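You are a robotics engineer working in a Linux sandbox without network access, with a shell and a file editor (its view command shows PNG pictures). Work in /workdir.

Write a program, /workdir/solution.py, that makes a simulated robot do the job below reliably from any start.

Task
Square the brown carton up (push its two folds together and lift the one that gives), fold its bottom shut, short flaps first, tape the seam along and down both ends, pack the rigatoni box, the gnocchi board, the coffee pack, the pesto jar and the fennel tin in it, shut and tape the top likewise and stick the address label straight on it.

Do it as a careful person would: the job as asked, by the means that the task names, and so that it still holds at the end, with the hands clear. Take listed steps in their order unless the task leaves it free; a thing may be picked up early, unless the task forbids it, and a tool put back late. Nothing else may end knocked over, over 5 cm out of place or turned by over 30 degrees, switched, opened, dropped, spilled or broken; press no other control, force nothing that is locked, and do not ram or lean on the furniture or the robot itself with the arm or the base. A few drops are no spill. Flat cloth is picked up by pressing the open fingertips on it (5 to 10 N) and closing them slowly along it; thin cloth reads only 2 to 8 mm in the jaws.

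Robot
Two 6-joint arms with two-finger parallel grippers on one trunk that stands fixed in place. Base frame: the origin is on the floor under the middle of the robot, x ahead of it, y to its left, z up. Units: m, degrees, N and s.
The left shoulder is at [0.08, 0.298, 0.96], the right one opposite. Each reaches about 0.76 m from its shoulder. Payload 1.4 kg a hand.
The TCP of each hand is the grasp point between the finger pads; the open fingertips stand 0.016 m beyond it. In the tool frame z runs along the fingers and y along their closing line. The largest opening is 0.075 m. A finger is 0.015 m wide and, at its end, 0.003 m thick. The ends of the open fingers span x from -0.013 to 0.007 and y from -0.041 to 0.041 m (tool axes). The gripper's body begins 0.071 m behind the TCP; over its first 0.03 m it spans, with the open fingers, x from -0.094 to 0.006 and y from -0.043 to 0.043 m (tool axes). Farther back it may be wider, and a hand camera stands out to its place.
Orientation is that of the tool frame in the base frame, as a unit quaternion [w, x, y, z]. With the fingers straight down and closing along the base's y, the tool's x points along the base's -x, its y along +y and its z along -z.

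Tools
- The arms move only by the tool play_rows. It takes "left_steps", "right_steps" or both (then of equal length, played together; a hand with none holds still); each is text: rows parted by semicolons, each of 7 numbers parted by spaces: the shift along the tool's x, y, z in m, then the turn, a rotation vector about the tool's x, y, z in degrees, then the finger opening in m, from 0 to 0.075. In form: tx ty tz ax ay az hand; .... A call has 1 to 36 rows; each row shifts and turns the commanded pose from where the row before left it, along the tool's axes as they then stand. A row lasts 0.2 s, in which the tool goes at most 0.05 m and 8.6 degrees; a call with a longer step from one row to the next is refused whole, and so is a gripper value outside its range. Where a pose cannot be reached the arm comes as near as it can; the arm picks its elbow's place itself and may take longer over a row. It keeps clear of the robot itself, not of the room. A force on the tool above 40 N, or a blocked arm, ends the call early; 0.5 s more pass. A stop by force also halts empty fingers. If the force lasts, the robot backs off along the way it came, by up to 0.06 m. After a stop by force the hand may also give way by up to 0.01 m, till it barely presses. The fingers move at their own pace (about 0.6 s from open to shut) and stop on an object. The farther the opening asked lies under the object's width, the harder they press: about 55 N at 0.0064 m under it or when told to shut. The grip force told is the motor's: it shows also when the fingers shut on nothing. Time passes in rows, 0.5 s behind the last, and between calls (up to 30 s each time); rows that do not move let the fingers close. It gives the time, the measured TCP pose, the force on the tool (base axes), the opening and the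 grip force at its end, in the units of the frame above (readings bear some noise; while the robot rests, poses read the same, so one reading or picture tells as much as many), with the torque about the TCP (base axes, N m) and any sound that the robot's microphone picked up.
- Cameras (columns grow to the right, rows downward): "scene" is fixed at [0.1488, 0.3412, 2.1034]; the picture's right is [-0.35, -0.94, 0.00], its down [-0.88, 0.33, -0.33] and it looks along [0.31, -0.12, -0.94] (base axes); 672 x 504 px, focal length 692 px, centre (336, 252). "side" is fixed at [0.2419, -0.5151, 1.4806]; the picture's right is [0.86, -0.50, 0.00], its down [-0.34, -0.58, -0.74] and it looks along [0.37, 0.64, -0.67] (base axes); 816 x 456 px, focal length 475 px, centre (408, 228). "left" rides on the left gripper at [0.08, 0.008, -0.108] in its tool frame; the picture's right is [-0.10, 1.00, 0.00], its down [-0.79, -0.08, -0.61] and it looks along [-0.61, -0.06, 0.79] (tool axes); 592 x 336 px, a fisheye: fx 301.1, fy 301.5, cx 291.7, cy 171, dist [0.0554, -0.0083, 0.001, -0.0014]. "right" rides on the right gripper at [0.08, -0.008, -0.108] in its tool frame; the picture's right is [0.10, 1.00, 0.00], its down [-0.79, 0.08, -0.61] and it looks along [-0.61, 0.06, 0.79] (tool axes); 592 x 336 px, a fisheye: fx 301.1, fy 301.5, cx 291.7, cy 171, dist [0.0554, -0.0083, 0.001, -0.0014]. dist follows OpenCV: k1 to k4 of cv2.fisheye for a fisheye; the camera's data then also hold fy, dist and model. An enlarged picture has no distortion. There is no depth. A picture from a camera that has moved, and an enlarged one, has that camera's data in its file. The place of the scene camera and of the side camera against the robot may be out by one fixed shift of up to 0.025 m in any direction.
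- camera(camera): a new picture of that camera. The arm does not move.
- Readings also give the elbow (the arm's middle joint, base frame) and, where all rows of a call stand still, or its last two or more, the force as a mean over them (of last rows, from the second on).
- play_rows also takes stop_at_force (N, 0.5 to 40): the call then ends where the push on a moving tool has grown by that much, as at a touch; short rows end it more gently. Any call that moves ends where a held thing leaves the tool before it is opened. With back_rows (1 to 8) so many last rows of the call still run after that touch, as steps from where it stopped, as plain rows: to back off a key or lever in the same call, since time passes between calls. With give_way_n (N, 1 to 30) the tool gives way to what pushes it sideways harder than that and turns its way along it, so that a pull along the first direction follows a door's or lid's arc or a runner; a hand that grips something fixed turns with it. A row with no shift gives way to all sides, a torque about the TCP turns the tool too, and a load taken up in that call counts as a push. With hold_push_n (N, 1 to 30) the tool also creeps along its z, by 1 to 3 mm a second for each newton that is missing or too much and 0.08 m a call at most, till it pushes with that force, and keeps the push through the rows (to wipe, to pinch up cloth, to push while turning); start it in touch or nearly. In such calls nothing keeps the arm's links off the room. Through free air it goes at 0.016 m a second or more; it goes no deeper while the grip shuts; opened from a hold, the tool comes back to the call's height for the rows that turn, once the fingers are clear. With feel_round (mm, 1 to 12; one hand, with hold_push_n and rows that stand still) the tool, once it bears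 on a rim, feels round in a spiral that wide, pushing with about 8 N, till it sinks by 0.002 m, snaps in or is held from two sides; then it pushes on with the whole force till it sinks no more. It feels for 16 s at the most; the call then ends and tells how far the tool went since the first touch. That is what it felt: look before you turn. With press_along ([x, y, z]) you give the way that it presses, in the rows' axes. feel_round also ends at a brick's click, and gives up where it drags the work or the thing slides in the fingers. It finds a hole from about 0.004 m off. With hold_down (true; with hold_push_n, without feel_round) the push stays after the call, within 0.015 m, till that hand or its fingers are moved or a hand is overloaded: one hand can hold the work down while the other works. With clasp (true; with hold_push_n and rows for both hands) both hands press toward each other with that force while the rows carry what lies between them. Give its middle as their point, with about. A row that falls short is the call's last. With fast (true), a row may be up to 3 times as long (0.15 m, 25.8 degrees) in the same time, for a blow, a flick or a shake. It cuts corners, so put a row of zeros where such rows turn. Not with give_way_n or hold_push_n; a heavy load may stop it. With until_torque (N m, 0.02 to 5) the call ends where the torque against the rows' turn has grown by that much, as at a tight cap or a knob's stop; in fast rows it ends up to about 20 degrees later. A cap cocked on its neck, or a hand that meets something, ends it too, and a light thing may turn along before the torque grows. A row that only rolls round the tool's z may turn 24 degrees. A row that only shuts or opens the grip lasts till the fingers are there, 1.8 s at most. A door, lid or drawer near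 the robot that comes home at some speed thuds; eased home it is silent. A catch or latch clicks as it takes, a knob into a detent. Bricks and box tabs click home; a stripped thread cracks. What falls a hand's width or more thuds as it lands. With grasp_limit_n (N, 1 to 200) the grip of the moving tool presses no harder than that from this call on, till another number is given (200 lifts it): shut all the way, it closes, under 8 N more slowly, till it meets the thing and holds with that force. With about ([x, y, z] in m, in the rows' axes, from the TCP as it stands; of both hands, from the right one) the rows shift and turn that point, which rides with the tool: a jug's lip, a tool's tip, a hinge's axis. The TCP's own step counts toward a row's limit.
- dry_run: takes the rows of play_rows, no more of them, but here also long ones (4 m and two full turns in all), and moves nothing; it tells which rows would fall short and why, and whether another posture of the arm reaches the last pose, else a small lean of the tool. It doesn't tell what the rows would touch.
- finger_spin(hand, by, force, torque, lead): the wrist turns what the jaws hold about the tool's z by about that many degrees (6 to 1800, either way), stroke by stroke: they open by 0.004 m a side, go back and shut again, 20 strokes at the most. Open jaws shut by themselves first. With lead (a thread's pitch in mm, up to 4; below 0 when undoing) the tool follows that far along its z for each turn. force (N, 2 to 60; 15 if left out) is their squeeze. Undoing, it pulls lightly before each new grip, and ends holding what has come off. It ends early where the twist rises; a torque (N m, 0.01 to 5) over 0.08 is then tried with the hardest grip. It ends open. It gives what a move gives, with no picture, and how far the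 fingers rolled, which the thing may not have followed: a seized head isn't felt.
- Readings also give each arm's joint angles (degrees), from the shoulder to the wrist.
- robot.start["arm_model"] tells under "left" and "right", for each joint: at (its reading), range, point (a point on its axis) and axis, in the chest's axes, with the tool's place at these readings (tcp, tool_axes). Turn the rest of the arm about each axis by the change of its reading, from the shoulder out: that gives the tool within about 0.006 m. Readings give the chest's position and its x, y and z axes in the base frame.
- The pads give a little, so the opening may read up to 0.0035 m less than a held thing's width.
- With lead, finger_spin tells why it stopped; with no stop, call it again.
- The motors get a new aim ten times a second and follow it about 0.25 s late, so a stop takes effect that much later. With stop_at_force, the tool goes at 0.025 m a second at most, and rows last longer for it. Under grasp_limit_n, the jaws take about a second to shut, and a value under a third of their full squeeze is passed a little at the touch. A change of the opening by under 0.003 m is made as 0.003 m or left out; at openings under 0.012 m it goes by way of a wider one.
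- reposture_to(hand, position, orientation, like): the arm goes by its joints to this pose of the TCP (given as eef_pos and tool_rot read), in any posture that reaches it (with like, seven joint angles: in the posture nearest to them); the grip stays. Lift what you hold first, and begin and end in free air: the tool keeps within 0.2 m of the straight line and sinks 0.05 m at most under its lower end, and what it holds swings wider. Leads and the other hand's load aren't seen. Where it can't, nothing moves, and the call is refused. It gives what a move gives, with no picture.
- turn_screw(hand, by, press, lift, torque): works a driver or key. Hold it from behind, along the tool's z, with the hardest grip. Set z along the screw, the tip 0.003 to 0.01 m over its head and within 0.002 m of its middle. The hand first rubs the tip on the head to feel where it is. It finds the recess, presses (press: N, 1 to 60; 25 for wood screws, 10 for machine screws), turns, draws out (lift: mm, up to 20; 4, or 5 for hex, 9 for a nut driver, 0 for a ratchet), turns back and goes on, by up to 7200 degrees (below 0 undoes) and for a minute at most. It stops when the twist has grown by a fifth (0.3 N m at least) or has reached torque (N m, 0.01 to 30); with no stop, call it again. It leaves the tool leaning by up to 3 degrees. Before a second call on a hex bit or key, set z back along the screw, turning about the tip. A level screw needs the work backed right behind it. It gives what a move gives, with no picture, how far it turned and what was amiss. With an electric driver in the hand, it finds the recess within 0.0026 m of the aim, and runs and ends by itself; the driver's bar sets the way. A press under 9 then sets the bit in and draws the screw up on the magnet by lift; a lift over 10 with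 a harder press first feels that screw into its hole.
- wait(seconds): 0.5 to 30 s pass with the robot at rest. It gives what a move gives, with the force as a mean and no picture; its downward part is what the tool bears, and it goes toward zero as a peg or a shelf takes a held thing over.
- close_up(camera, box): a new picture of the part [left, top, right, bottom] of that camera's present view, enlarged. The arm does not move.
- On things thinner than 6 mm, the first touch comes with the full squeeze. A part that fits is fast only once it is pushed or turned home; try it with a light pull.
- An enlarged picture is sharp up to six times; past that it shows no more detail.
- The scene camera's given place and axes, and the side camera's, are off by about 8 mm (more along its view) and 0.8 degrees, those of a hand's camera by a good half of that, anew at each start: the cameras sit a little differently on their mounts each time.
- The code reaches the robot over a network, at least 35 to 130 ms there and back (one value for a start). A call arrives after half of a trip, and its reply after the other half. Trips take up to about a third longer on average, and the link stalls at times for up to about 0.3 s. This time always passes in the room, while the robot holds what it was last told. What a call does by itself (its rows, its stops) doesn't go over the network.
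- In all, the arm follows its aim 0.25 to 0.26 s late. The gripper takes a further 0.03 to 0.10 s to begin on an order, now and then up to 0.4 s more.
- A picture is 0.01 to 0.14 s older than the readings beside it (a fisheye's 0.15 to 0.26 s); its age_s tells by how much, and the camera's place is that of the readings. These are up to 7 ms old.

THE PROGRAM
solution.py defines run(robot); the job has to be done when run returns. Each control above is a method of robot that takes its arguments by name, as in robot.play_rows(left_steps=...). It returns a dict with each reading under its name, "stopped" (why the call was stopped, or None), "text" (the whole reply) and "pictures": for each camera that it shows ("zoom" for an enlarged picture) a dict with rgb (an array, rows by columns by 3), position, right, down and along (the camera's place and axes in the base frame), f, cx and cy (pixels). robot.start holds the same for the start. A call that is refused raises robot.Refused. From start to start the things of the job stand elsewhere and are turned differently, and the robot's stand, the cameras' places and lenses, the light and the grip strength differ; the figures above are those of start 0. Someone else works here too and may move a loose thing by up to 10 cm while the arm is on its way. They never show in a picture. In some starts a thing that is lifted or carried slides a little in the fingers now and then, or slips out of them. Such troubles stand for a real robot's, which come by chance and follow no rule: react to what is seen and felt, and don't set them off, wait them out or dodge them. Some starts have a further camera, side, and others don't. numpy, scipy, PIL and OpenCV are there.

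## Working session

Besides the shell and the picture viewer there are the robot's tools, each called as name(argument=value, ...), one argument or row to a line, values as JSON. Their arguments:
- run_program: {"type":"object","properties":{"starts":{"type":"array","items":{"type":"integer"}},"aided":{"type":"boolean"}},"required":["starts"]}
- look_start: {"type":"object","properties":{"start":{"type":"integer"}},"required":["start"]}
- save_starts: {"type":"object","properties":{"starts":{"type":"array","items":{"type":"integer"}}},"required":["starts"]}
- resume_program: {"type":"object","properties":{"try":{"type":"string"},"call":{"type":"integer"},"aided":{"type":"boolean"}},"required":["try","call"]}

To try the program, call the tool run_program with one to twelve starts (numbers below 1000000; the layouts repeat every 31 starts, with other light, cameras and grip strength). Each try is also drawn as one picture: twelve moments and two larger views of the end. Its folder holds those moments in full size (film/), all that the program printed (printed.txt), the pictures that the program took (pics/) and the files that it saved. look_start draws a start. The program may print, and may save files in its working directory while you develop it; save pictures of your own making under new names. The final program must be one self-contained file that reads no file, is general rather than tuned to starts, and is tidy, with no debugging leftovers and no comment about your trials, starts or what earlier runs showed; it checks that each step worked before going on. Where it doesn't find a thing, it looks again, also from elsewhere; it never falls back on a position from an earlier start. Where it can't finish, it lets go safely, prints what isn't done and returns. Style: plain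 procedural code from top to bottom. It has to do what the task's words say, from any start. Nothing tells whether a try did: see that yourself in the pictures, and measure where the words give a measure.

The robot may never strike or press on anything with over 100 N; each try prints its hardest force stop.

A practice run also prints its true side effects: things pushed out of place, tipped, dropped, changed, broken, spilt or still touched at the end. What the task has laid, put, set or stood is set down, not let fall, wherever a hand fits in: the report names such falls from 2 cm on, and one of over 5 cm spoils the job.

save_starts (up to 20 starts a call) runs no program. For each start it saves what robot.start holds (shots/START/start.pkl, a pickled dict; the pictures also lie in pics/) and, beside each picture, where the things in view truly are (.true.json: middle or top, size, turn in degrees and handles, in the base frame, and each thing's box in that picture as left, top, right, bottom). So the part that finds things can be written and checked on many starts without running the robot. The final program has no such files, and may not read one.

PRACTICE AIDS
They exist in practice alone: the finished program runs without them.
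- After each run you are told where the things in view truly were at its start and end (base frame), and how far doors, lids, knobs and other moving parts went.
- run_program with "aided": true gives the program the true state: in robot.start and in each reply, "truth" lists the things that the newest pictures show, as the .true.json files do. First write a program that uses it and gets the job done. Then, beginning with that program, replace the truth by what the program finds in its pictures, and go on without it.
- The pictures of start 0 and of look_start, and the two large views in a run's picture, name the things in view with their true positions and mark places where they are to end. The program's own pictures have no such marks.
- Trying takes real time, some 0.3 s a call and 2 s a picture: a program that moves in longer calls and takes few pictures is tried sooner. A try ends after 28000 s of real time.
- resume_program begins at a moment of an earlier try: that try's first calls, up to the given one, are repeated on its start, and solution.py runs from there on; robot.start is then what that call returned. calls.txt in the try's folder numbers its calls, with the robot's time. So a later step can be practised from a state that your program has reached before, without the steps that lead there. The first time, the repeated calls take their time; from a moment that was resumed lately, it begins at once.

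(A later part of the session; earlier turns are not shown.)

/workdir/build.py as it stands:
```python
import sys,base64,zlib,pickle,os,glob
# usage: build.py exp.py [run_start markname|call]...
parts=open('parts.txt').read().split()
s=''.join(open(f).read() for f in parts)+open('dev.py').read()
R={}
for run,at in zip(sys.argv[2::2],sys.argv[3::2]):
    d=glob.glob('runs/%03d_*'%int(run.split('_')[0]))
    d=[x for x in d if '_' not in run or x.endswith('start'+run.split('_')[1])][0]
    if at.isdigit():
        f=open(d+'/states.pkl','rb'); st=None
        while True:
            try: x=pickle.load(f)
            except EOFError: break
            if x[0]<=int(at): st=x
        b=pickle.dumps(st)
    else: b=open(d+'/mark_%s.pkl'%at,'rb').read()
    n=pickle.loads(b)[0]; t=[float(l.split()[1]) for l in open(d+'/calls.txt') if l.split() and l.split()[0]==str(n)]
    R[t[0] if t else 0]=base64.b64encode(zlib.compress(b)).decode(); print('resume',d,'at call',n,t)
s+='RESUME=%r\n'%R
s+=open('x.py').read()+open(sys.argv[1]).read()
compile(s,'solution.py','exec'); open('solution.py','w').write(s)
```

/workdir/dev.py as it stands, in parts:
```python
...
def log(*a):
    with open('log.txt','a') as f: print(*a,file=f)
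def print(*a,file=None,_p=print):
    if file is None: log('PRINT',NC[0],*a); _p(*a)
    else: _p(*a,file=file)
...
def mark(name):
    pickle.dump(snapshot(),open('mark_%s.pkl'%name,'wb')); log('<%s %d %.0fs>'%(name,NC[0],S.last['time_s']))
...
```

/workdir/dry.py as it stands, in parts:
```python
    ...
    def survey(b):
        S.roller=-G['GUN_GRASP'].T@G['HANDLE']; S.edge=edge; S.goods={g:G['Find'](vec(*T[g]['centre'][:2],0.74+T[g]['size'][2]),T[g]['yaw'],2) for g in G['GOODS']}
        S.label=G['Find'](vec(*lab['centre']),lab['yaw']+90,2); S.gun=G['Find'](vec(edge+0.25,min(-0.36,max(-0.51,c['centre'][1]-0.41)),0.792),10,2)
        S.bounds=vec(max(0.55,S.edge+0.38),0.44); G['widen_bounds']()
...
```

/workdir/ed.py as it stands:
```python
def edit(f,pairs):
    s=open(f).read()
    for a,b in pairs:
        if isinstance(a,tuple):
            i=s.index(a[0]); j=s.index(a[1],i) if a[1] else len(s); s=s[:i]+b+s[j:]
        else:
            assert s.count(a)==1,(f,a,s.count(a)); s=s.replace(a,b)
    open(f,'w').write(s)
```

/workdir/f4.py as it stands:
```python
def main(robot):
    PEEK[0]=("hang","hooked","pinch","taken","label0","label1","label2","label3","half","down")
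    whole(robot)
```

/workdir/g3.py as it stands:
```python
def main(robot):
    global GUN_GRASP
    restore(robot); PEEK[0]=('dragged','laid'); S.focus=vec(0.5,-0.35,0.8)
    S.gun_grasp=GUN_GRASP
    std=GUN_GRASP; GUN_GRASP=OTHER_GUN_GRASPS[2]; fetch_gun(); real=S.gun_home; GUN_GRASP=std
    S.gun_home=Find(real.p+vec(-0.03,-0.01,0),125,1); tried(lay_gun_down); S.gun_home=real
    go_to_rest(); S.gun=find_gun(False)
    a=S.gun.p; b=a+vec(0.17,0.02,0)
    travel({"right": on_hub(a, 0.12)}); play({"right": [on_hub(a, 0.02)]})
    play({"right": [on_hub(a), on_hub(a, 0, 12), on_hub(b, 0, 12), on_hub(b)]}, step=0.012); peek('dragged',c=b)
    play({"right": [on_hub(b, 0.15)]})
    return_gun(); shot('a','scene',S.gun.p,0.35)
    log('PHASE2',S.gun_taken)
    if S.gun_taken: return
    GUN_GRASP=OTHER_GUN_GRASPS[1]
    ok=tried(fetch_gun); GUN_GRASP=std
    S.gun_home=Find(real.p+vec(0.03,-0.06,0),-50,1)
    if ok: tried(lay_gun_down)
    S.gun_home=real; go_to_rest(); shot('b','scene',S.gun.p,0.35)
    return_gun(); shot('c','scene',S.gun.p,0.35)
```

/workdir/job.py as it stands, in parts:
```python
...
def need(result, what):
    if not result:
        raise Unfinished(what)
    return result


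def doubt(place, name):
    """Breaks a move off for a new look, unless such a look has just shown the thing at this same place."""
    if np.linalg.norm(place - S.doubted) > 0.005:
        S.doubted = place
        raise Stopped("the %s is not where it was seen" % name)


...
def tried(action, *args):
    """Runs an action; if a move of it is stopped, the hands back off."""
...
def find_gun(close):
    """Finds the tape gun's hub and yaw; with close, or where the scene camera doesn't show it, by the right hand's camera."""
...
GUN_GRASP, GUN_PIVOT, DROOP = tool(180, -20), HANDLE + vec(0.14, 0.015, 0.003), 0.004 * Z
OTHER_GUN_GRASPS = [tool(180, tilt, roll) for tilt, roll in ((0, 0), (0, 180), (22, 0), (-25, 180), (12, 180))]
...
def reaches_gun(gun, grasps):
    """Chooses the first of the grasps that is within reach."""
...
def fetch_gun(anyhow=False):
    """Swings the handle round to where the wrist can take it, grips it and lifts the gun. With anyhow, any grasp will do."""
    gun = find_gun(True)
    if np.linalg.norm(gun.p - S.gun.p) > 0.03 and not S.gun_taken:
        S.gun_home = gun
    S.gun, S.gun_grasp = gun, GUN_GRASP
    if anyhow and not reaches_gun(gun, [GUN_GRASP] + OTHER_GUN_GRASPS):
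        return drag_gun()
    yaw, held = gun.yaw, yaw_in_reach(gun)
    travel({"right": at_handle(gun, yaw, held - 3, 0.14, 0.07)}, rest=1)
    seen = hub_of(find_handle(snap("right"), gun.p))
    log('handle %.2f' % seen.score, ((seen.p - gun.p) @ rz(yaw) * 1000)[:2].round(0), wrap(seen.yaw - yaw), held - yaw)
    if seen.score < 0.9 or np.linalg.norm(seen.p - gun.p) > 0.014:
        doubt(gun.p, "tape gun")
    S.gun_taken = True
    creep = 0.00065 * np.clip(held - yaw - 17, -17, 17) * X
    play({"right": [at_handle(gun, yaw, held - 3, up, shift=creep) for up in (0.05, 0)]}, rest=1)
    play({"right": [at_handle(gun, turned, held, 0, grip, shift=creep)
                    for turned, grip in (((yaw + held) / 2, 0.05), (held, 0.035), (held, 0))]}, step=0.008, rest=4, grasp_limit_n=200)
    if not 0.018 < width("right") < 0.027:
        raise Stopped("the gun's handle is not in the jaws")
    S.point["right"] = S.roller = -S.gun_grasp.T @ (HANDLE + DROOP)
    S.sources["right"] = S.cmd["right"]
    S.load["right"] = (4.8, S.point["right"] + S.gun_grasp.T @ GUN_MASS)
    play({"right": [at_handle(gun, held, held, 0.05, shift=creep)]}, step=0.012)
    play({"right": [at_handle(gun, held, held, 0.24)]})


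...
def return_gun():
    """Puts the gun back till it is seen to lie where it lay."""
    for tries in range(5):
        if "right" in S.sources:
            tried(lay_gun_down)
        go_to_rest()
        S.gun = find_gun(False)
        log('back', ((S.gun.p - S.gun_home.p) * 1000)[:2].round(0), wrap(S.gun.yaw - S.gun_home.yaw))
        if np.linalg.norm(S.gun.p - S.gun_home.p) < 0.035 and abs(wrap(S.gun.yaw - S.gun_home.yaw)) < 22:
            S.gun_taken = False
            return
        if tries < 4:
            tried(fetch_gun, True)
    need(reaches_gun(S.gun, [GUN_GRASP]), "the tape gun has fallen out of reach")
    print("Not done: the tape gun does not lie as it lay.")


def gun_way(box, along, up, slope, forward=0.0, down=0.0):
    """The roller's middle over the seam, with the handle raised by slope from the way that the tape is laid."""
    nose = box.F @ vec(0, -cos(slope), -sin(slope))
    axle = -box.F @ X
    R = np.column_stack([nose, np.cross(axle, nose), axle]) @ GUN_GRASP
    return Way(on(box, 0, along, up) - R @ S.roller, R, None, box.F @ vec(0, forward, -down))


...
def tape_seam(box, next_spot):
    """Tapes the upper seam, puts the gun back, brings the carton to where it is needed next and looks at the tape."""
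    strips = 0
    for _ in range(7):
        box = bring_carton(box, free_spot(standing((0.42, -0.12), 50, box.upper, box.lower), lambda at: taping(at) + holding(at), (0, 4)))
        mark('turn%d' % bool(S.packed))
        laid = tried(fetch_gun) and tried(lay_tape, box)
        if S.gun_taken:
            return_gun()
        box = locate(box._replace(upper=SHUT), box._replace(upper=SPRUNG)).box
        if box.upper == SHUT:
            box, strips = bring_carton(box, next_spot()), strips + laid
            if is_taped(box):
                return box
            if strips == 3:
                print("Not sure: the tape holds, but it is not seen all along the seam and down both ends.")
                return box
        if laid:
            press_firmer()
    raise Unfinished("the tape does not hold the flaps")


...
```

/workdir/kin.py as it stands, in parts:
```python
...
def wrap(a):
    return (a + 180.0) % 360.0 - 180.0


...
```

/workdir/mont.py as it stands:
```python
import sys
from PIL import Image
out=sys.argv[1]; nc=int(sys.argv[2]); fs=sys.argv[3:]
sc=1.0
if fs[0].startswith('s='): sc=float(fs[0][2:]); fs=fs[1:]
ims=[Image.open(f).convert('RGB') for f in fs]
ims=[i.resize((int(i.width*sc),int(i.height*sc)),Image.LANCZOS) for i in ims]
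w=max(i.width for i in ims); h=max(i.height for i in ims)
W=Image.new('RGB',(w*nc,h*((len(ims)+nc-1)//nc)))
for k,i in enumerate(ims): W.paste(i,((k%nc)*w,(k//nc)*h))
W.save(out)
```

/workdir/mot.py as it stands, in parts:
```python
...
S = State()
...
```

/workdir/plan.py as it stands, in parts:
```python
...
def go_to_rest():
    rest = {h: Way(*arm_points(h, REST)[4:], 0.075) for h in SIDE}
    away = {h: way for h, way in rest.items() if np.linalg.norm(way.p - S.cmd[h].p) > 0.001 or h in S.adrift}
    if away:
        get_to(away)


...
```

resume_program(
  try="064_start89",
  call=143,
  aided=true,
)

```text
start 89: the program ran to its end; ended at 276 s after 6 calls; force stops 0; side effects: none; picture: runs/069_start89/film.png
truly, at the start (base frame, m): rigatoni box middle [0.296, 0.36, 0.761], turned 91.0 degrees; brown carton inside top [0.397, 0.027, 0.828], turned -84.0 degrees; gnocchi board middle [0.637, 0.423, 0.748], turned 78.0 degrees; coffee pack middle [0.454, 0.433, 0.76], turned 168.0 degrees; pesto jar middle [0.468, 0.221, 0.766], turned 53.0 degrees; fennel tin middle [0.305, 0.22, 0.76], turned -64.0 degrees; address label middle [0.724, -0.201, 0.815], turned -115.0 degrees; brown carton front bottom flap middle [0.348, 0.022, 0.742], turned to 0.0 degrees (shut 90.0, open 0.0); brown carton left bottom flap middle [0.348, 0.057, 0.749], turned to 0.0 degrees (shut 90.0, open 0.0); brown carton back bottom flap middle [0.365, -0.147, 0.752], turned to 0.0 degrees (shut 90.0, open 0.0); brown carton right bottom flap middle [0.373, -0.181, 0.745], turned to -0.0 degrees (shut 90.0, open 0.0); brown carton left wall middle [0.442, 0.067, 0.749], turned to 2.0 degrees (shut 90.0, open 0.0); brown carton back wall middle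 [0.463, -0.137, 0.752], turned to 178.0 degrees (shut 90.0, open 0.0); brown carton right wall middle [0.467, -0.172, 0.745], turned to 2.0 degrees (shut 90.0, open 0.0); brown carton front top flap middle [0.544, 0.042, 0.742], turned to 0.0 degrees (shut 90.0, open 0.0); brown carton left top flap middle [0.537, 0.077, 0.749], turned to 0.0 degrees (shut 90.0, open 0.0)
truly, at the end (base frame, m): brown carton middle [0.372, -0.181, 0.881], turned -39.0 degrees; rigatoni box middle [0.296, 0.36, 0.761], turned 91.0 degrees; brown carton inside top [0.426, -0.114, 0.931], turned -39.0 degrees; gnocchi board middle [0.637, 0.423, 0.748], turned 78.0 degrees; coffee pack middle [0.454, 0.433, 0.76], turned 168.0 degrees; pesto jar middle [0.468, 0.223, 0.766], turned 53.0 degrees; fennel tin middle [0.305, 0.22, 0.76], turned -64.0 degrees; address label middle [0.724, -0.201, 0.815], turned -115.0 degrees; red tape gun middle [0.439, -0.416, 0.769], turned 10.0 degrees; brown carton left bottom flap middle [0.366, -0.064, 0.935], turned to 87.5 degrees (shut 90.0, open 0.0); brown carton left wall middle [0.332, -0.037, 0.881], turned to 89.9 degrees (shut 90.0, open 0.0); brown carton back bottom flap middle [0.46, -0.073, 0.963], turned to 52.5 degrees (shut 90.0, open 0.0); brown carton back wall middle [0.482, -0.047, 0.881], turned to 90.1 degrees (shut 90.0, open 0.0); brown carton front bottom flap middle [0.393, -0.155, 0.964], turned to 52.2 degrees (shut 90.0, open 0.0); brown carton right wall middle [0.521, -0.191, 0.881], turned to 89.9 degrees (shut 90.0, open 0.0); brown carton front top flap middle [0.372, -0.18, 0.783], turned to 1.2 degrees (shut 90.0, open 0.0)
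truly, parts that move: brown carton front bottom flap turns from 90 (shut) to 0 (open) degrees: 0 at the start, 0 to 52.2 on the way, 52.2 at the end; brown carton left bottom flap turns from 90 (shut) to 0 (open) degrees: 0 at the start, 0 to 87.5 on the way, 87.5 at the end; brown carton back bottom flap turns from 90 (shut) to 0 (open) degrees: 0 at the start, 0 to 52.5 on the way, 52.5 at the end; brown carton right bottom flap turns from 90 (shut) to 0 (open) degrees: -0 at the start, -0 to 87.5 on the way, 87.5 at the end; brown carton left wall turns from 90 (shut) to 0 (open) degrees: 2 at the start, 2 to 89.9 on the way, 89.9 at the end; brown carton back wall turns from 90 (shut) to 0 (open) degrees: 178 at the start, 90.1 to 178 on the way, 90.1 at the end; brown carton right wall turns from 90 (shut) to 0 (open) degrees: 2 at the start, 2 to 89.9 on the way, 89.9 at the end; brown carton front top flap turns from 90 (shut) to 0 (open) degrees: 0 at the start, 0 to 1.2 on the way, 1.2 at the end
```

```bash
cd /workdir; cat runs/069_start89/log.txt | cut -c1-400; cat runs/069_start89/trace.txt | cut -c1-200 | tail -12; python3 mont.py v/m.png 2 s=1 $(ls runs/069_start89/pics/*right.png | tail -2)
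```

```text
gun 1.42 1.13 9
gun 1.22 1.47 3
handle 1.02 [ 5. 14.] 3.0 33.0
FAIL Stopped the tape gun is not where it was seen ['fetch_gun', 'doubt']
END 149 276.1
144 camera t=263.2 real=1.5 {'camera': 'scene'}
145 play_rows t=266.9 real=11.3 {}
    r cmd [ 0.395 -0.417  0.967] err [-1.  0.  1.] rot [ 0.  0. -1.] ff [0. 0. 0.] F [-0.  0.  1.] w 0.0745 q [-2.8, 9.0, 0.0, 99.3, 66.6, 107.9, -103.9]
146 camera t=266.9 real=2.1 {'camera': 'right'}
147 play_rows t=275.2 real=25.5 {}
    r cmd [ 0.378 -0.454  0.892] err [-1.  1.  1.] rot [1. 1. 5.] ff [0. 0. 0.] F [-2. -0. -0.] w 0.0694 q [-21.5, 25.9, 0.0, 88.6, 75.7, 107.9, 114.6]
148 play_rows t=276.1 real=2.7 {}
    r cmd [ 0.378 -0.454  0.892] err [-0.  1.  1.] rot [1. 1. 5.] ff [0. 0. 0.] F [-1.  0.  0.] w 0.0694 q [-21.5, 25.9, 0.0, 88.6, 75.7, 107.9, 114.6]
149 camera t=276.1 real=2.9 {'camera': 'right'}
```

View /workdir/v/m.png

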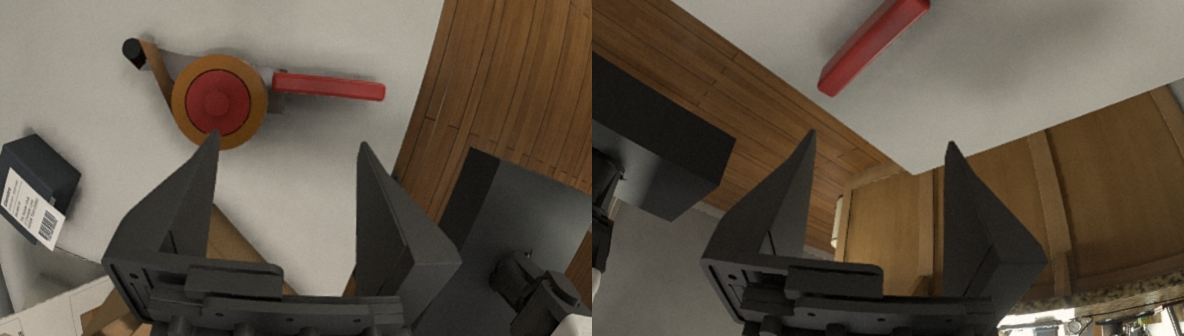

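```bash
cd /workdir && cat > /tmp/e.py <<'E'
from ed import edit
edit('job.py',[("    if seen.score < 0.9 or np.linalg.norm(seen.p - gun.p) > 0.014:\n        doubt(gun.p, \"tape gun\")","    if S.gun_grasp is GUN_GRASP and (seen.score < 0.9 or np.linalg.norm(seen.p - gun.p) > 0.014):\n        doubt(gun.p, \"tape gun\")")])
s=open('g3.py').read()
s=s.replace("GUN_GRASP=OTHER_GUN_GRASPS[2]; fetch_gun();","GUN_GRASP=OTHER_GUN_GRASPS[2]; d=doubt; globals()['doubt']=lambda *a:0; fetch_gun(); globals()['doubt']=d;")
s=s.replace("ok=tried(fetch_gun);","globals()['doubt']=lambda *a:0; ok=tried(fetch_gun); globals()['doubt']=d;")
open('g3.py','w').write(s)
E
python3 /tmp/e.py; python3 build.py g3.py 064_89 146
```

```text
resume runs/064_start89 at call 143 [263.2]
```

resume_program(
  try="064_start89",
  call=143,
  aided=true,
)

```text
start 89: the program ran to its end; ended at 337 s after 36 calls; force stops 0; side effects: none; picture: runs/070_start89/film.png
truly, at the start (base frame, m): rigatoni box middle [0.296, 0.36, 0.761], turned 91.0 degrees; brown carton inside top [0.397, 0.027, 0.828], turned -84.0 degrees; gnocchi board middle [0.637, 0.423, 0.748], turned 78.0 degrees; coffee pack middle [0.454, 0.433, 0.76], turned 168.0 degrees; pesto jar middle [0.468, 0.221, 0.766], turned 53.0 degrees; fennel tin middle [0.305, 0.22, 0.76], turned -64.0 degrees; address label middle [0.724, -0.201, 0.815], turned -115.0 degrees; brown carton front bottom flap middle [0.348, 0.022, 0.742], turned to 0.0 degrees (shut 90.0, open 0.0); brown carton left bottom flap middle [0.348, 0.057, 0.749], turned to 0.0 degrees (shut 90.0, open 0.0); brown carton back bottom flap middle [0.365, -0.147, 0.752], turned to 0.0 degrees (shut 90.0, open 0.0); brown carton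 right bottom flap middle [0.373, -0.181, 0.745], turned to -0.0 degrees (shut 90.0, open 0.0); brown carton left wall middle [0.442, 0.067, 0.749], turned to 2.0 degrees (shut 90.0, open 0.0); brown carton back wall middle [0.463, -0.137, 0.752], turned to 178.0 degrees (shut 90.0, open 0.0); brown carton right wall middle [0.467, -0.172, 0.745], turned to 2.0 degrees (shut 90.0, open 0.0); brown carton front top flap middle [0.544, 0.042, 0.742], turned to 0.0 degrees (shut 90.0, open 0.0); brown carton left top flap middle [0.537, 0.077, 0.749], turned to 0.0 degrees (shut 90.0, open 0.0)
truly, at the end (base frame, m): brown carton middle [0.47, -0.126, 0.881], turned -44.0 degrees; rigatoni box middle [0.296, 0.36, 0.761], turned 91.0 degrees; brown carton inside top [0.53, -0.064, 0.931], turned -44.0 degrees; gnocchi board middle [0.637, 0.425, 0.748], turned 78.0 degrees; coffee pack middle [0.454, 0.433, 0.76], turned 168.0 degrees; pesto jar middle [0.468, 0.223, 0.766], turned 53.0 degrees; fennel tin middle [0.305, 0.22, 0.76], turned -64.0 degrees; address label middle [0.724, -0.201, 0.815], turned -115.0 degrees; red tape gun middle [0.629, -0.454, 0.769], turned 103.0 degrees; brown carton right wall middle [0.619, -0.149, 0.881], turned to 88.9 degrees (shut 90.0, open 0.0); brown carton right bottom flap middle [0.589, -0.119, 0.935], turned to 88.2 degrees (shut 90.0, open 0.0); brown carton front bottom flap middle [0.494, -0.101, 0.964], turned to 52.3 degrees (shut 90.0, open 0.0); brown carton right top flap middle [0.619, -0.149, 0.787], turned to 0.0 degrees (shut 90.0, open 0.0); brown carton front top flap middle [0.471, -0.125, 0.783], turned to 1.3 degrees (shut 90.0, open 0.0); label feeder middle [0.747, -0.212, 0.777], turned -115.0 degrees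; brown carton back bottom flap middle [0.569, -0.028, 0.963], turned to 52.4 degrees (shut 90.0, open 0.0)
truly, parts that move: brown carton front bottom flap turns from 90 (shut) to 0 (open) degrees: 0 at the start, 0 to 82.1 on the way, 52.3 at the end; brown carton left bottom flap turns from 90 (shut) to 0 (open) degrees: 0 at the start, 0 to 87.5 on the way, 87.5 at the end; brown carton back bottom flap turns from 90 (shut) to 0 (open) degrees: 0 at the start, 0 to 52.5 on the way, 52.4 at the end; brown carton right bottom flap turns from 90 (shut) to 0 (open) degrees: -0 at the start, -0 to 89.3 on the way, 88.2 at the end; brown carton left wall turns from 90 (shut) to 0 (open) degrees: 2 at the start, 2 to 89.9 on the way, 89.9 at the end; brown carton back wall turns from 90 (shut) to 0 (open) degrees: 178 at the start, 90.1 to 178 on the way, 90.1 at the end; brown carton right wall turns from 90 (shut) to 0 (open) degrees: 2 at the start, 2 to 90.3 on the way, 88.9 at the end; brown carton front top flap turns from 90 (shut) to 0 (open) degrees: 0 at the start, -1.7 to 1.9 on the way, 1.3 at the end
```

```bash
cd /workdir; cat runs/070_start89/log.txt | cut -c1-300; cat runs/070_start89/trace.txt | cut -c1-170 | tail -52 | grep -v camera; ls runs/070_start89
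```

```text
gun 1.42 1.13 9
gun 0.92 1.51 17
handle 1.02 [3. 7.] 0.0 32.0
gun 1.39 1.47 13
163:dragged
gun 1.39 1.21 8
back [130. -17.] 97.0
gun 1.39 1.20 13
gun 0.34 0.67 11
gun 0.33 0.69 10
gun 0.39 0.62 46
gun 1.37 1.00 17
gun 1.59 1.15 30
gun 1.56 1.07 17
FAIL Unfinished the tape gun was not found ['return_gun', 'tried', 'fetch_gun']
EASED right 152 fetch_gun [ 0.43 -0.48  1.01] [-25.  39.  44. 104. 108. 113.] 19deg 0mm
EASED right 153 lay_gun_down [ 0.42 -0.49  1.01] [-25.  40.  44. 105. 110. 114.] 20deg 0mm
EASED right 177 tried [ 0.7  -0.37  0.92] [  0.  72.  14.  86. 129.  78.] 24deg 0mm
END 179 337.1
150 play_rows t=278.5 real=6.8 {}
    r cmd [ 0.389 -0.451  0.752] err [ 1. -0.  2.] rot [1. 2. 5.] ff [0. 0. 0.] F [-1. -1.  2.] w 0.0694 q [-20.6, 40.5, 0.0, 99.6, 50.4, 107.6, 114.9]
151 play_rows t=282.4 real=19.9 {'grasp_limit_n': 200}
    r cmd [ 0.422 -0.487  0.752] err [-1.  1.  1.] rot [ 0. -0. -0.] ff [0. 0. 0.] F [0. 0. 1.] w 0.0218 q [-23.4, 46.6, 0.0, 88.3, 53.3, 108.3, 114.5]
152 play_rows t=284.0 real=10.5 {}
    r cmd [ 0.594 -0.375  0.815] err [ 1.  3. -0.] rot [ 0. -0.  0.] ff [0. 0. 0.] F [ 4. -1. -7.] w 0.0218 q [-23.1, 41.8, 0.0, 84.9, 61.6, 108.2, 114.7]
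153 play_rows t=285.9 real=11.9 {}
    r cmd [ 0.587 -0.382  1.005] err [-1.  6. -6.] rot [ -6. -16.   0.] ff [0. 0. 0.] F [ 1.  1. -5.] w 0.0218 q [-24.2, 18.5, 0.0, 85.7, 66.9, 108.3, 113.2]
154 play_rows t=292.2 real=40.9 {}
    r cmd [ 0.431 -0.3    0.805] err [1. 2. 4.] rot [ 0. -0. -0.] ff [0. 0. 0.] F [-0. -1. -2.] w 0.0218 q [-20.0, 45.9, 0.0, 79.5, 35.4, 100.8, 32.3]
155 play_rows t=294.2 real=11.9 {}
    r cmd [ 0.431 -0.3    0.765] err [0. 2. 4.] rot [ 0. -0. -0.] ff [0. 0. 0.] F [-0. -1. -2.] w 0.0218 q [-19.9, 49.8, 0.0, 82.3, 28.7, 100.8, 32.3]
156 play_rows t=296.3 real=8.2 {}
    r cmd [ 0.517 -0.486  0.752] err [-2.  2. -0.] rot [ 0.  0. -0.] ff [0. 0. 0.] F [ 2. -1. -0.] w 0.0694 q [-20.0, 49.9, 0.0, 83.0, 28.0, 101.0, 32.3]
157 play_rows t=298.7 real=7.1 {}
    r cmd [ 0.517 -0.486  0.972] err [0. 1. 3.] rot [-0. -0. -0.] ff [0. 0. 0.] F [-9.  4. -5.] w 0.0694 q [-20.0, 43.4, 0.0, 42.4, 74.5, 101.0, 32.4]
158 play_rows t=302.1 real=10.6 {}
    l cmd [0.176 0.284 0.99 ] err [ 2. -2.  1.] rot [-0. -0. -0.] ff [0. 0. 0.] F [ 0. -1.  2.] w 0.0750 q [10.6, -54.9, 0.0, 130.3, 74.1, 91.2, 1.7]
    r cmd [ 0.176 -0.284  0.99 ] err [2. 2. 1.] rot [ 0. -0. -0.] ff [0. 0. 0.] F [ 1. -2.  2.] w 0.0750 q [12.8, -54.2, 0.0, 128.8, 74.4, 91.1, 3.7]
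160 play_rows t=305.6 real=10.1 {}
    r cmd [ 0.443 -0.424  0.92 ] err [-4.  3.  0.] rot [-0.  0.  0.] ff [0. 0. 0.] F [-4.  2. -1.] w 0.0000 q [-17.4, 4.8, 0.0, 114.4, 25.0, 89.1, -0.7]
161 play_rows t=307.0 real=3.8 {}
    r cmd [ 0.443 -0.424  0.82 ] err [-1.  2.  0.] rot [-0.  0.  0.] ff [0. 0. 0.] F [-0. -1.  3.] w 0.0000 q [-17.3, 15.8, 0.0, 126.9, 1.4, 89.1, -0.7]
162 play_rows t=312.2 real=20.3 {}
    r cmd [ 0.613 -0.404  0.8  ] err [-2. -1.  1.] rot [-0.  0. -0.] ff [0. 0. 0.] F [-2. -0.  0.] w 0.0000 q [-10.5, 48.1, 0.0, 79.5, 16.5, 89.2, -0.8]
164 play_rows t=314.4 real=6.0 {}
    r cmd [ 0.613 -0.404  0.95 ] err [-0.  0.  1.] rot [-0. -0. -0.] ff [0. 0. 0.] F [-8.  1. -2.] w 0.0000 q [-10.4, 41.8, 0.0, 55.7, 46.1, 89.1, -0.7]
165 play_rows t=318.6 real=12.7 {}
    r cmd [ 0.176 -0.284  0.99 ] err [1. 3. 2.] rot [ 0. -0.  0.] ff [0. 0. 0.] F [ 1. -3.  2.] w 0.0745 q [12.9, -54.5, 0.0, 128.7, 74.4, 90.8, 3.1]
168 play_rows t=324.0 real=17.0 {}
    r cmd [ 0.615 -0.382  0.91 ] err [-3.  3.  2.] rot [ 1. -6.  2.] ff [0. 0. 0.] F [-10.  -1.   0.] w 0.0745 q [0.3, 60.9, 0.0, 29.3, 73.4, 126.8, 74.7]
170 play_rows t=326.6 real=11.2 {}
    r cmd [ 0.615 -0.382  0.91 ] err [-2.  4.  2.] rot [ 1. -7.  2.] ff [0. 0. 0.] F [-8. -1.  2.] w 0.0745 q [0.3, 60.7, 0.0, 29.7, 72.9, 126.8, 74.6]
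172 play_rows t=329.2 real=11.1 {}
    r cmd [ 0.585 -0.462  0.91 ] err [1. 5. 2.] rot [ 1. -1.  0.] ff [0. 0. 0.] F [-9.  2.  1.] w 0.0745 q [-8.4, 59.1, 0.0, 32.0, 72.5, 125.0, 65.9]
174 play_rows t=331.8 real=13.0 {}
    r cmd [ 0.585 -0.302  0.91 ] err [-5. -1. -1.] rot [  2. -11.   1.] ff [0. 0. 0.] F [-5. -3.  2.] w 0.0745 q [9.2, 46.4, 0.0, 56.8, 63.7, 128.3, 87.0]
176 play_rows t=334.6 real=14.5 {}
    r cmd [ 0.698 -0.379  0.91 ] err [3. 1. 7.] rot [ -1. -24.   7.] ff [0. 0. 0.] F [-11.  -2.   4.] w 0.0745 q [0.3, 63.4, 0.0, 31.3, 47.2, 126.4, 67.7]
178 play_rows t=337.1 real=10.4 {}
    r cmd [ 0.539 -0.402  0.932] err [0. 0. 1.] rot [-0.  0.  0.] ff [0. 0. 0.] F [-2.  1. -1.] w 0.0745 q [-5.5, 46.8, 0.0, 47.0, 76.7, 117.5, 71.1]
calls.txt
film
film.png
log.txt
p162_dragged.pkl
p162_dragged.png
pics
printed.txt
solution.py
states.pkl
trace.txt
```

View /workdir/runs/070_start89/film.png

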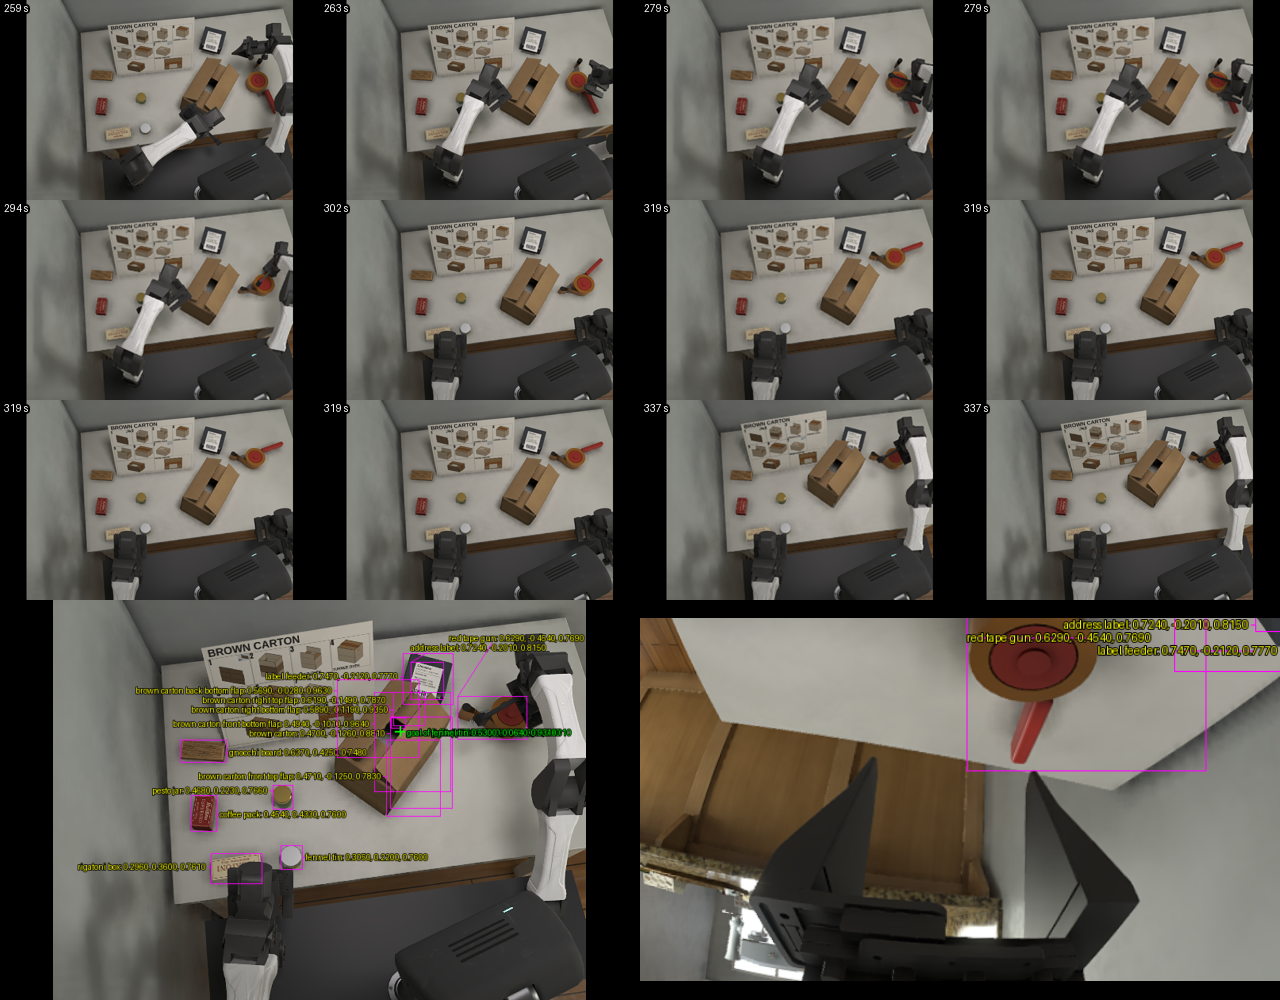

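```bash
cd /workdir && cat > /tmp/e.py <<'E'
from ed import edit
edit('job.py',[
('''    gun = find_gun(True)
    if np.linalg.norm(gun.p - S.gun.p)''','''    gun = S.gun if anyhow else find_gun(True)
    if np.linalg.norm(gun.p - S.gun.p)'''),
(('''    for tries in range(5):
        if "right" in S.sources:''','def gun_way'),
'''    with suppress(Unfinished):
        for tries in range(5):
            if "right" in S.sources:
                tried(lay_gun_down)
            go_to_rest()
            S.gun = find_gun(False)
            log('back', ((S.gun.p - S.gun_home.p) * 1000)[:2].round(0), wrap(S.gun.yaw - S.gun_home.yaw))
            if np.linalg.norm(S.gun.p - S.gun_home.p) < 0.035 and abs(wrap(S.gun.yaw - S.gun_home.yaw)) < 22:
                S.gun_taken = False
                return
            if tries < 4:
                tried(fetch_gun, True)
    print("Not done: the tape gun does not lie as it lay.")


'''),
('''        mark('turn%d' % bool(S.packed))
''','''        need(not S.gun_taken or reaches_gun(S.gun, [GUN_GRASP]), "the tape gun has fallen out of reach")
        mark('turn%d' % bool(S.packed))
'''),
])
s=open('dry.py').read()
s=s.replace("S.roller=-G['GUN_GRASP'].T@G['HANDLE'];","S.gun_grasp=G['GUN_GRASP']; S.roller=-G['GUN_GRASP'].T@G['HANDLE'];"); open('dry.py','w').write(s)
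E
python3 /tmp/e.py; export OMP_NUM_THREADS=1 OPENBLAS_NUM_THREADS=1; (python3 dry.py f4.py 0 3 5 7 9 10 13 14 > /tmp/d1.txt 2>&1 &  sleep 3; python3 dry.py f4.py 19 24 27 28 30 1 2 > /tmp/d2.txt 2>&1; wait); cut -c1-330 /tmp/d1.txt /tmp/d2.txt
```

```text
Stopped: the rigatoni box is not where it was seen
Stopped: the rigatoni box is not where it was seen
Stopped: the coffee pack is not where it was seen
Stopped: the coffee pack is not where it was seen
Stopped: the gnocchi board is not where it was seen
0 41,-3/0 41,-2/0 41,-4/0 44,-4/0 42,-4/0 42,-12/50 45,-8/0 44,-7/0 43,-17/0 42,-6/0 45,-11/50 41,-4/-15 | r:tried 23/0 r:roll_up 16/0 l:cut_tape 16/0 l:tried 16/0 r:back_off 23/0 70 42 [-0.1  0.   0. ] 0 low 0 end [ 0.  0. -0.] PRINT 160 Stopped: the rigatoni box is not where it was seen PRINT 176 Stopped: the rigatoni box is n
Stopped: the rigatoni box is not where it was seen
Stopped: the rigatoni box is not where it was seen
Stopped: the coffee pack is not where it was seen
Stopped: the coffee pack is not where it was seen
Stopped: the gnocchi board is not where it was seen
Stopped: the gnocchi board is not where it was seen
3 46,-10/-10 46,-9/-10 46,-10/-10 44,-4/0 42,-4/0 42,-12/50 45,-8/0 44,-7/0 43,-17/0 42,-6/0 46,-11/50 43,10/-15 | r:tried 23/0 r:roll_up 16/0 l:cut_tape 16/0 l:tried 24/0 r:back_off 19/0 l:back_off 24/0 r:take_lab 18/0 r:stick_la 14/0 29 26 [-0.02  0.   -0.  ] 0 low 0 end [ 0.  0. -0.] PRINT 160 Stopped: the rigatoni box is not
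Stopped: the rigatoni box is not where it was seen
Stopped: the rigatoni box is not where it was seen
Stopped: the coffee pack is not where it was seen
Stopped: the coffee pack is not where it was seen
Stopped: the gnocchi board is not where it was seen
Stopped: the gnocchi board is not where it was seen
5 42,-12/9 43,-13/9 42,-4/0 42,-12/50 45,-8/0 44,-7/0 43,-17/0 42,-6/0 46,-12/50 46,-4/-15 | r:tried 23/0 l:cut_tape 16/0 l:tried 16/0  low 0 end [ 0.  0. -0.] PRINT 159 Stopped: the rigatoni box is not where it was seen PRINT 175 Stopped: the rigatoni box is not where it was seen PRINT 215 Stopped: the coffee pack is not where 
Stopped: the rigatoni box is not where it was seen
Stopped: the gnocchi board is not where it was seen
Stopped: the coffee pack is not where it was seen
Stopped: the coffee pack is not where it was seen
7 41,-14/0 41,-13/0 41,-14/0 42,-4/0 42,-12/50 45,-8/0 44,-7/0 43,-17/0 42,-6/0 46,-12/50 46,-4/-15 | r:tried 23/0 l:cut_tape 16/0 l:tried 16/0 45 35 [ 0.    0.06 11.  ] 0 cof 59 59 low 0 end [ 0.  0. -0.] PRINT 162 Stopped: the rigatoni box is not where it was seen PRINT 190 Stopped: the gnocchi board is not where it was seen P
Stopped: the coffee pack is not where it was seen
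Stopped: the coffee pack is not where it was seen
Stopped: the gnocchi board is not where it was seen
Stopped: the rigatoni box is not where it was seen
9 39,-9/0 39,-8/0 39,-4/0 42,-4/0 42,-12/50 45,-8/0 44,-7/0 43,-17/0 42,-6/0 45,-12/50 46,-4/-15 | r:tried 23/0 l:cut_tape 16/0 l:tried 16/0 47 33 [-0.02  0.04  0.  ] 0 low 0 end [ 0.  0. -0.] PRINT 153 Stopped: the coffee pack is not where it was seen PRINT 169 Stopped: the coffee pack is not where it was seen PRINT 197 Stopped
Stopped: the rigatoni box is not where it was seen
Stopped: the rigatoni box is not where it was seen
Stopped: the coffee pack is not where it was seen
Stopped: the coffee pack is not where it was seen
Stopped: the gnocchi board is not where it was seen
Stopped: the gnocchi board is not where it was seen
10 45,-1/0 45,-0/0 45,-6/0 42,-4/0 42,-12/50 45,-8/0 44,-7/0 43,-16/0 42,-6/0 45,-11/50 37,2/-15 | r:tried 23/0 l:cut_tape 16/0 l:tried 16/0 r:back_off 15/0 73 40 [-0.04  0.02  0.  ] 0 low 0 end [ 0.  0. -0.] PRINT 152 Stopped: the rigatoni box is not where it was seen PRINT 168 Stopped: the rigatoni box is not where it was seen
Stopped: the rigatoni box is not where it was seen
Stopped: the rigatoni box is not where it was seen
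Stopped: the gnocchi board is not where it was seen
Stopped: the coffee pack is not where it was seen
Stopped: the coffee pack is not where it was seen
13 47,-7/11 47,-6/11 47,-8/11 43,-4/0 42,-12/50 45,-8/0 44,-7/0 43,-17/0 42,-6/0 46,-12/50 45,-4/-15 | r:break_cr 20/0 r:tried 23/0 r:roll_up 16/0 l:cut_tape 16/0 l:tried 16/0 r:back_off 20/0 73 31 [-0.02  0.04  0.  ] 0 low 0 end [ 0.  0. -0.] PRINT 152 Stopped: the rigatoni box is not where it was seen PRINT 168 Stopped: the ri
Stopped: the rigatoni box is not where it was seen
Stopped: the rigatoni box is not where it was seen
Stopped: the coffee pack is not where it was seen
Stopped: the coffee pack is not where it was seen
Stopped: the gnocchi board is not where it was seen
Stopped: the gnocchi board is not where it was seen
14 46,-5/0 46,-4/0 46,-5/0 49,-5/0 46,-4/0 46,-9/50 46,-8/0 46,-7/0 46,-18/0 46,-6/0 46,-12/50 46,-4/-15 | r:tried 19/0 r:fetch_gu 15/0 r:roll_up 17/0 l:lay_tape 17/0 l:cut_tape 23/0 r:lay_gun_ 14/0 l:tried 23/0 r:back_off 19/0 l:hand_ove 17/0 42 27 [-0.02  0.   -6.  ] 0 low 0 end [ 0.  0. -0.] PRINT 160 Stopped: the rigatoni bo
Stopped: the rigatoni box is not where it was seen
Stopped: the gnocchi board is not where it was seen
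Stopped: the gnocchi board is not where it was seen
Stopped: the coffee pack is not where it was seen
Stopped: the coffee pack is not where it was seen
19 39,-15/0 39,-14/0 39,-13/0 42,-4/0 42,-12/50 45,-8/0 44,-7/0 42,-17/0 42,-6/0 45,-11/50 46,-4/-15 | r:tried 23/0 l:cut_tape 16/0 l:tried 16/0 54 34 [ 0.    0.04 -2.  ] 0 low 0 end [ 0.  0. -0.] PRINT 174 Stopped: the rigatoni box is not where it was seen PRINT 192 Stopped: the gnocchi board is not where it was seen PRINT 208 
Stopped: the rigatoni box is not where it was seen
Stopped: the gnocchi board is not where it was seen
Stopped: the gnocchi board is not where it was seen
Stopped: the coffee pack is not where it was seen
Stopped: the coffee pack is not where it was seen
24 37,-5/-5 37,-4/-5 36,-10/-5 42,-9/0 42,-4/0 41,-11/50 45,-6/0 44,-7/0 40,-16/0 42,-6/0 44,-8/50 46,-4/-15 | r:tried 23/0 r:back_off 23/0 98 57 [ 0.04  0.06 -0.  ] 0.05 low 0 end [ 0.  0. -0.] PRINT 171 Stopped: the rigatoni box is not where it was seen PRINT 189 Stopped: the gnocchi board is not where it was seen PRINT 205 St
Stopped: the rigatoni box is not where it was seen
Stopped: the rigatoni box is not where it was seen
Stopped: the gnocchi board is not where it was seen
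Stopped: the gnocchi board is not where it was seen
27 38,-8/0 38,-7/0 38,-8/0 42,-4/0 42,-12/50 45,-8/0 44,-7/0 43,-17/0 42,-6/0 45,-11/50 46,7/-15 | r:tried 23/0 l:cut_tape 16/0 l:tried 16/0 55 39 [-0.08 -0.02 -6.  ] 0 low 0 end [ 0.  0. -0.] PRINT 164 Stopped: the rigatoni box is not where it was seen PRINT 180 Stopped: the rigatoni box is not where it was seen PRINT 242 Stopp
Stopped: the coffee pack is not where it was seen
Stopped: the coffee pack is not where it was seen
Stopped: the gnocchi board is not where it was seen
Stopped: the gnocchi board is not where it was seen
Stopped: the rigatoni box is not where it was seen
Stopped: the rigatoni box is not where it was seen
28 41,-4/28 42,-4/28 44,-7/0 42,-4/0 42,-12/50 45,-8/0 44,-7/0 43,-17/0 42,-6/0 45,-11/50 40,-4/-15 | r:break_cr 23/0 r:move 15/0 r:tried 25/0 r:swing_wa 25/0 l:cut_tape 16/0 l:tried 16/0 r:back_off 23/0 rig 4 4 rig 4 4 low 0 end [ 0.  0. -0.] PRINT 198 Stopped: the coffee pack is not where it was seen PRINT 214 Stopped: the cof
Stopped: the rigatoni box is not where it was seen
Stopped: the rigatoni box is not where it was seen
Stopped: the gnocchi board is not where it was seen
Stopped: the gnocchi board is not where it was seen
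Stopped: the coffee pack is not where it was seen
Stopped: the coffee pack is not where it was seen
30 45,-2/-18 45,-1/-18 44,-4/-18 44,-7/0 42,-4/0 40,-11/50 44,-8/0 44,-7/0 43,-17/0 42,-6/0 45,-2/50 47,3/-15 | l:break_cr 14/0 l:tried 32/0 l:swing_wa 18/0 l:cut_tape 32/0 105 53 [-0.02  0.02 18.  ] 0 fen 4 4 pes 96 96 pes 30 30 low 0 end [ 0.  0. -0.] PRINT 160 Stopped: the rigatoni box is not where it was seen PRINT 176 Stopp
Stopped: the coffee pack is not where it was seen
Stopped: the coffee pack is not where it was seen
Stopped: the gnocchi board is not where it was seen
Stopped: the gnocchi board is not where it was seen
Stopped: the rigatoni box is not where it was seen
Stopped: the rigatoni box is not where it was seen
1 43,-13/1 43,-12/1 43,-20/1 42,-12/0 45,-11/0 45,-10/0 43,-17/0 42,-6/0 46,-12/50 44,-4/-15 | r:lean_far 32/0 r:fold_lon 25/0 r:tried 25/0 r:roll_up 17/0 l:cut_tape 16/0 l:tried 16/0 r:back_off 23/0 l:back_off 14/0 99 77 [-0.08  0.08 -1.  ] -0.1 low 0 end [ 0.  0. -0.] PRINT 152 Stopped: the coffee pack is not where it was seen
Stopped: the rigatoni box is not where it was seen
Stopped: the gnocchi board is not where it was seen
Stopped: the gnocchi board is not where it was seen
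Stopped: the coffee pack is not where it was seen
Stopped: the coffee pack is not where it was seen
2 46,-9/13 45,-9/13 45,-7/13 42,-4/0 42,-12/50 45,-8/0 44,-7/0 43,-17/0 42,-6/0 46,-12/50 46,-4/-15 | r:break_cr 22/0 r:tried 23/0 r:roll_up 16/0 l:cut_tape 16/0 l:tried 16/0 r:back_off 16/0 74 31 [-0.02  0.04  0.  ] 0 low 0 end [ 0.  0. -0.] PRINT 162 Stopped: the rigatoni box is not where it was seen PRINT 180 Stopped: the gno
```

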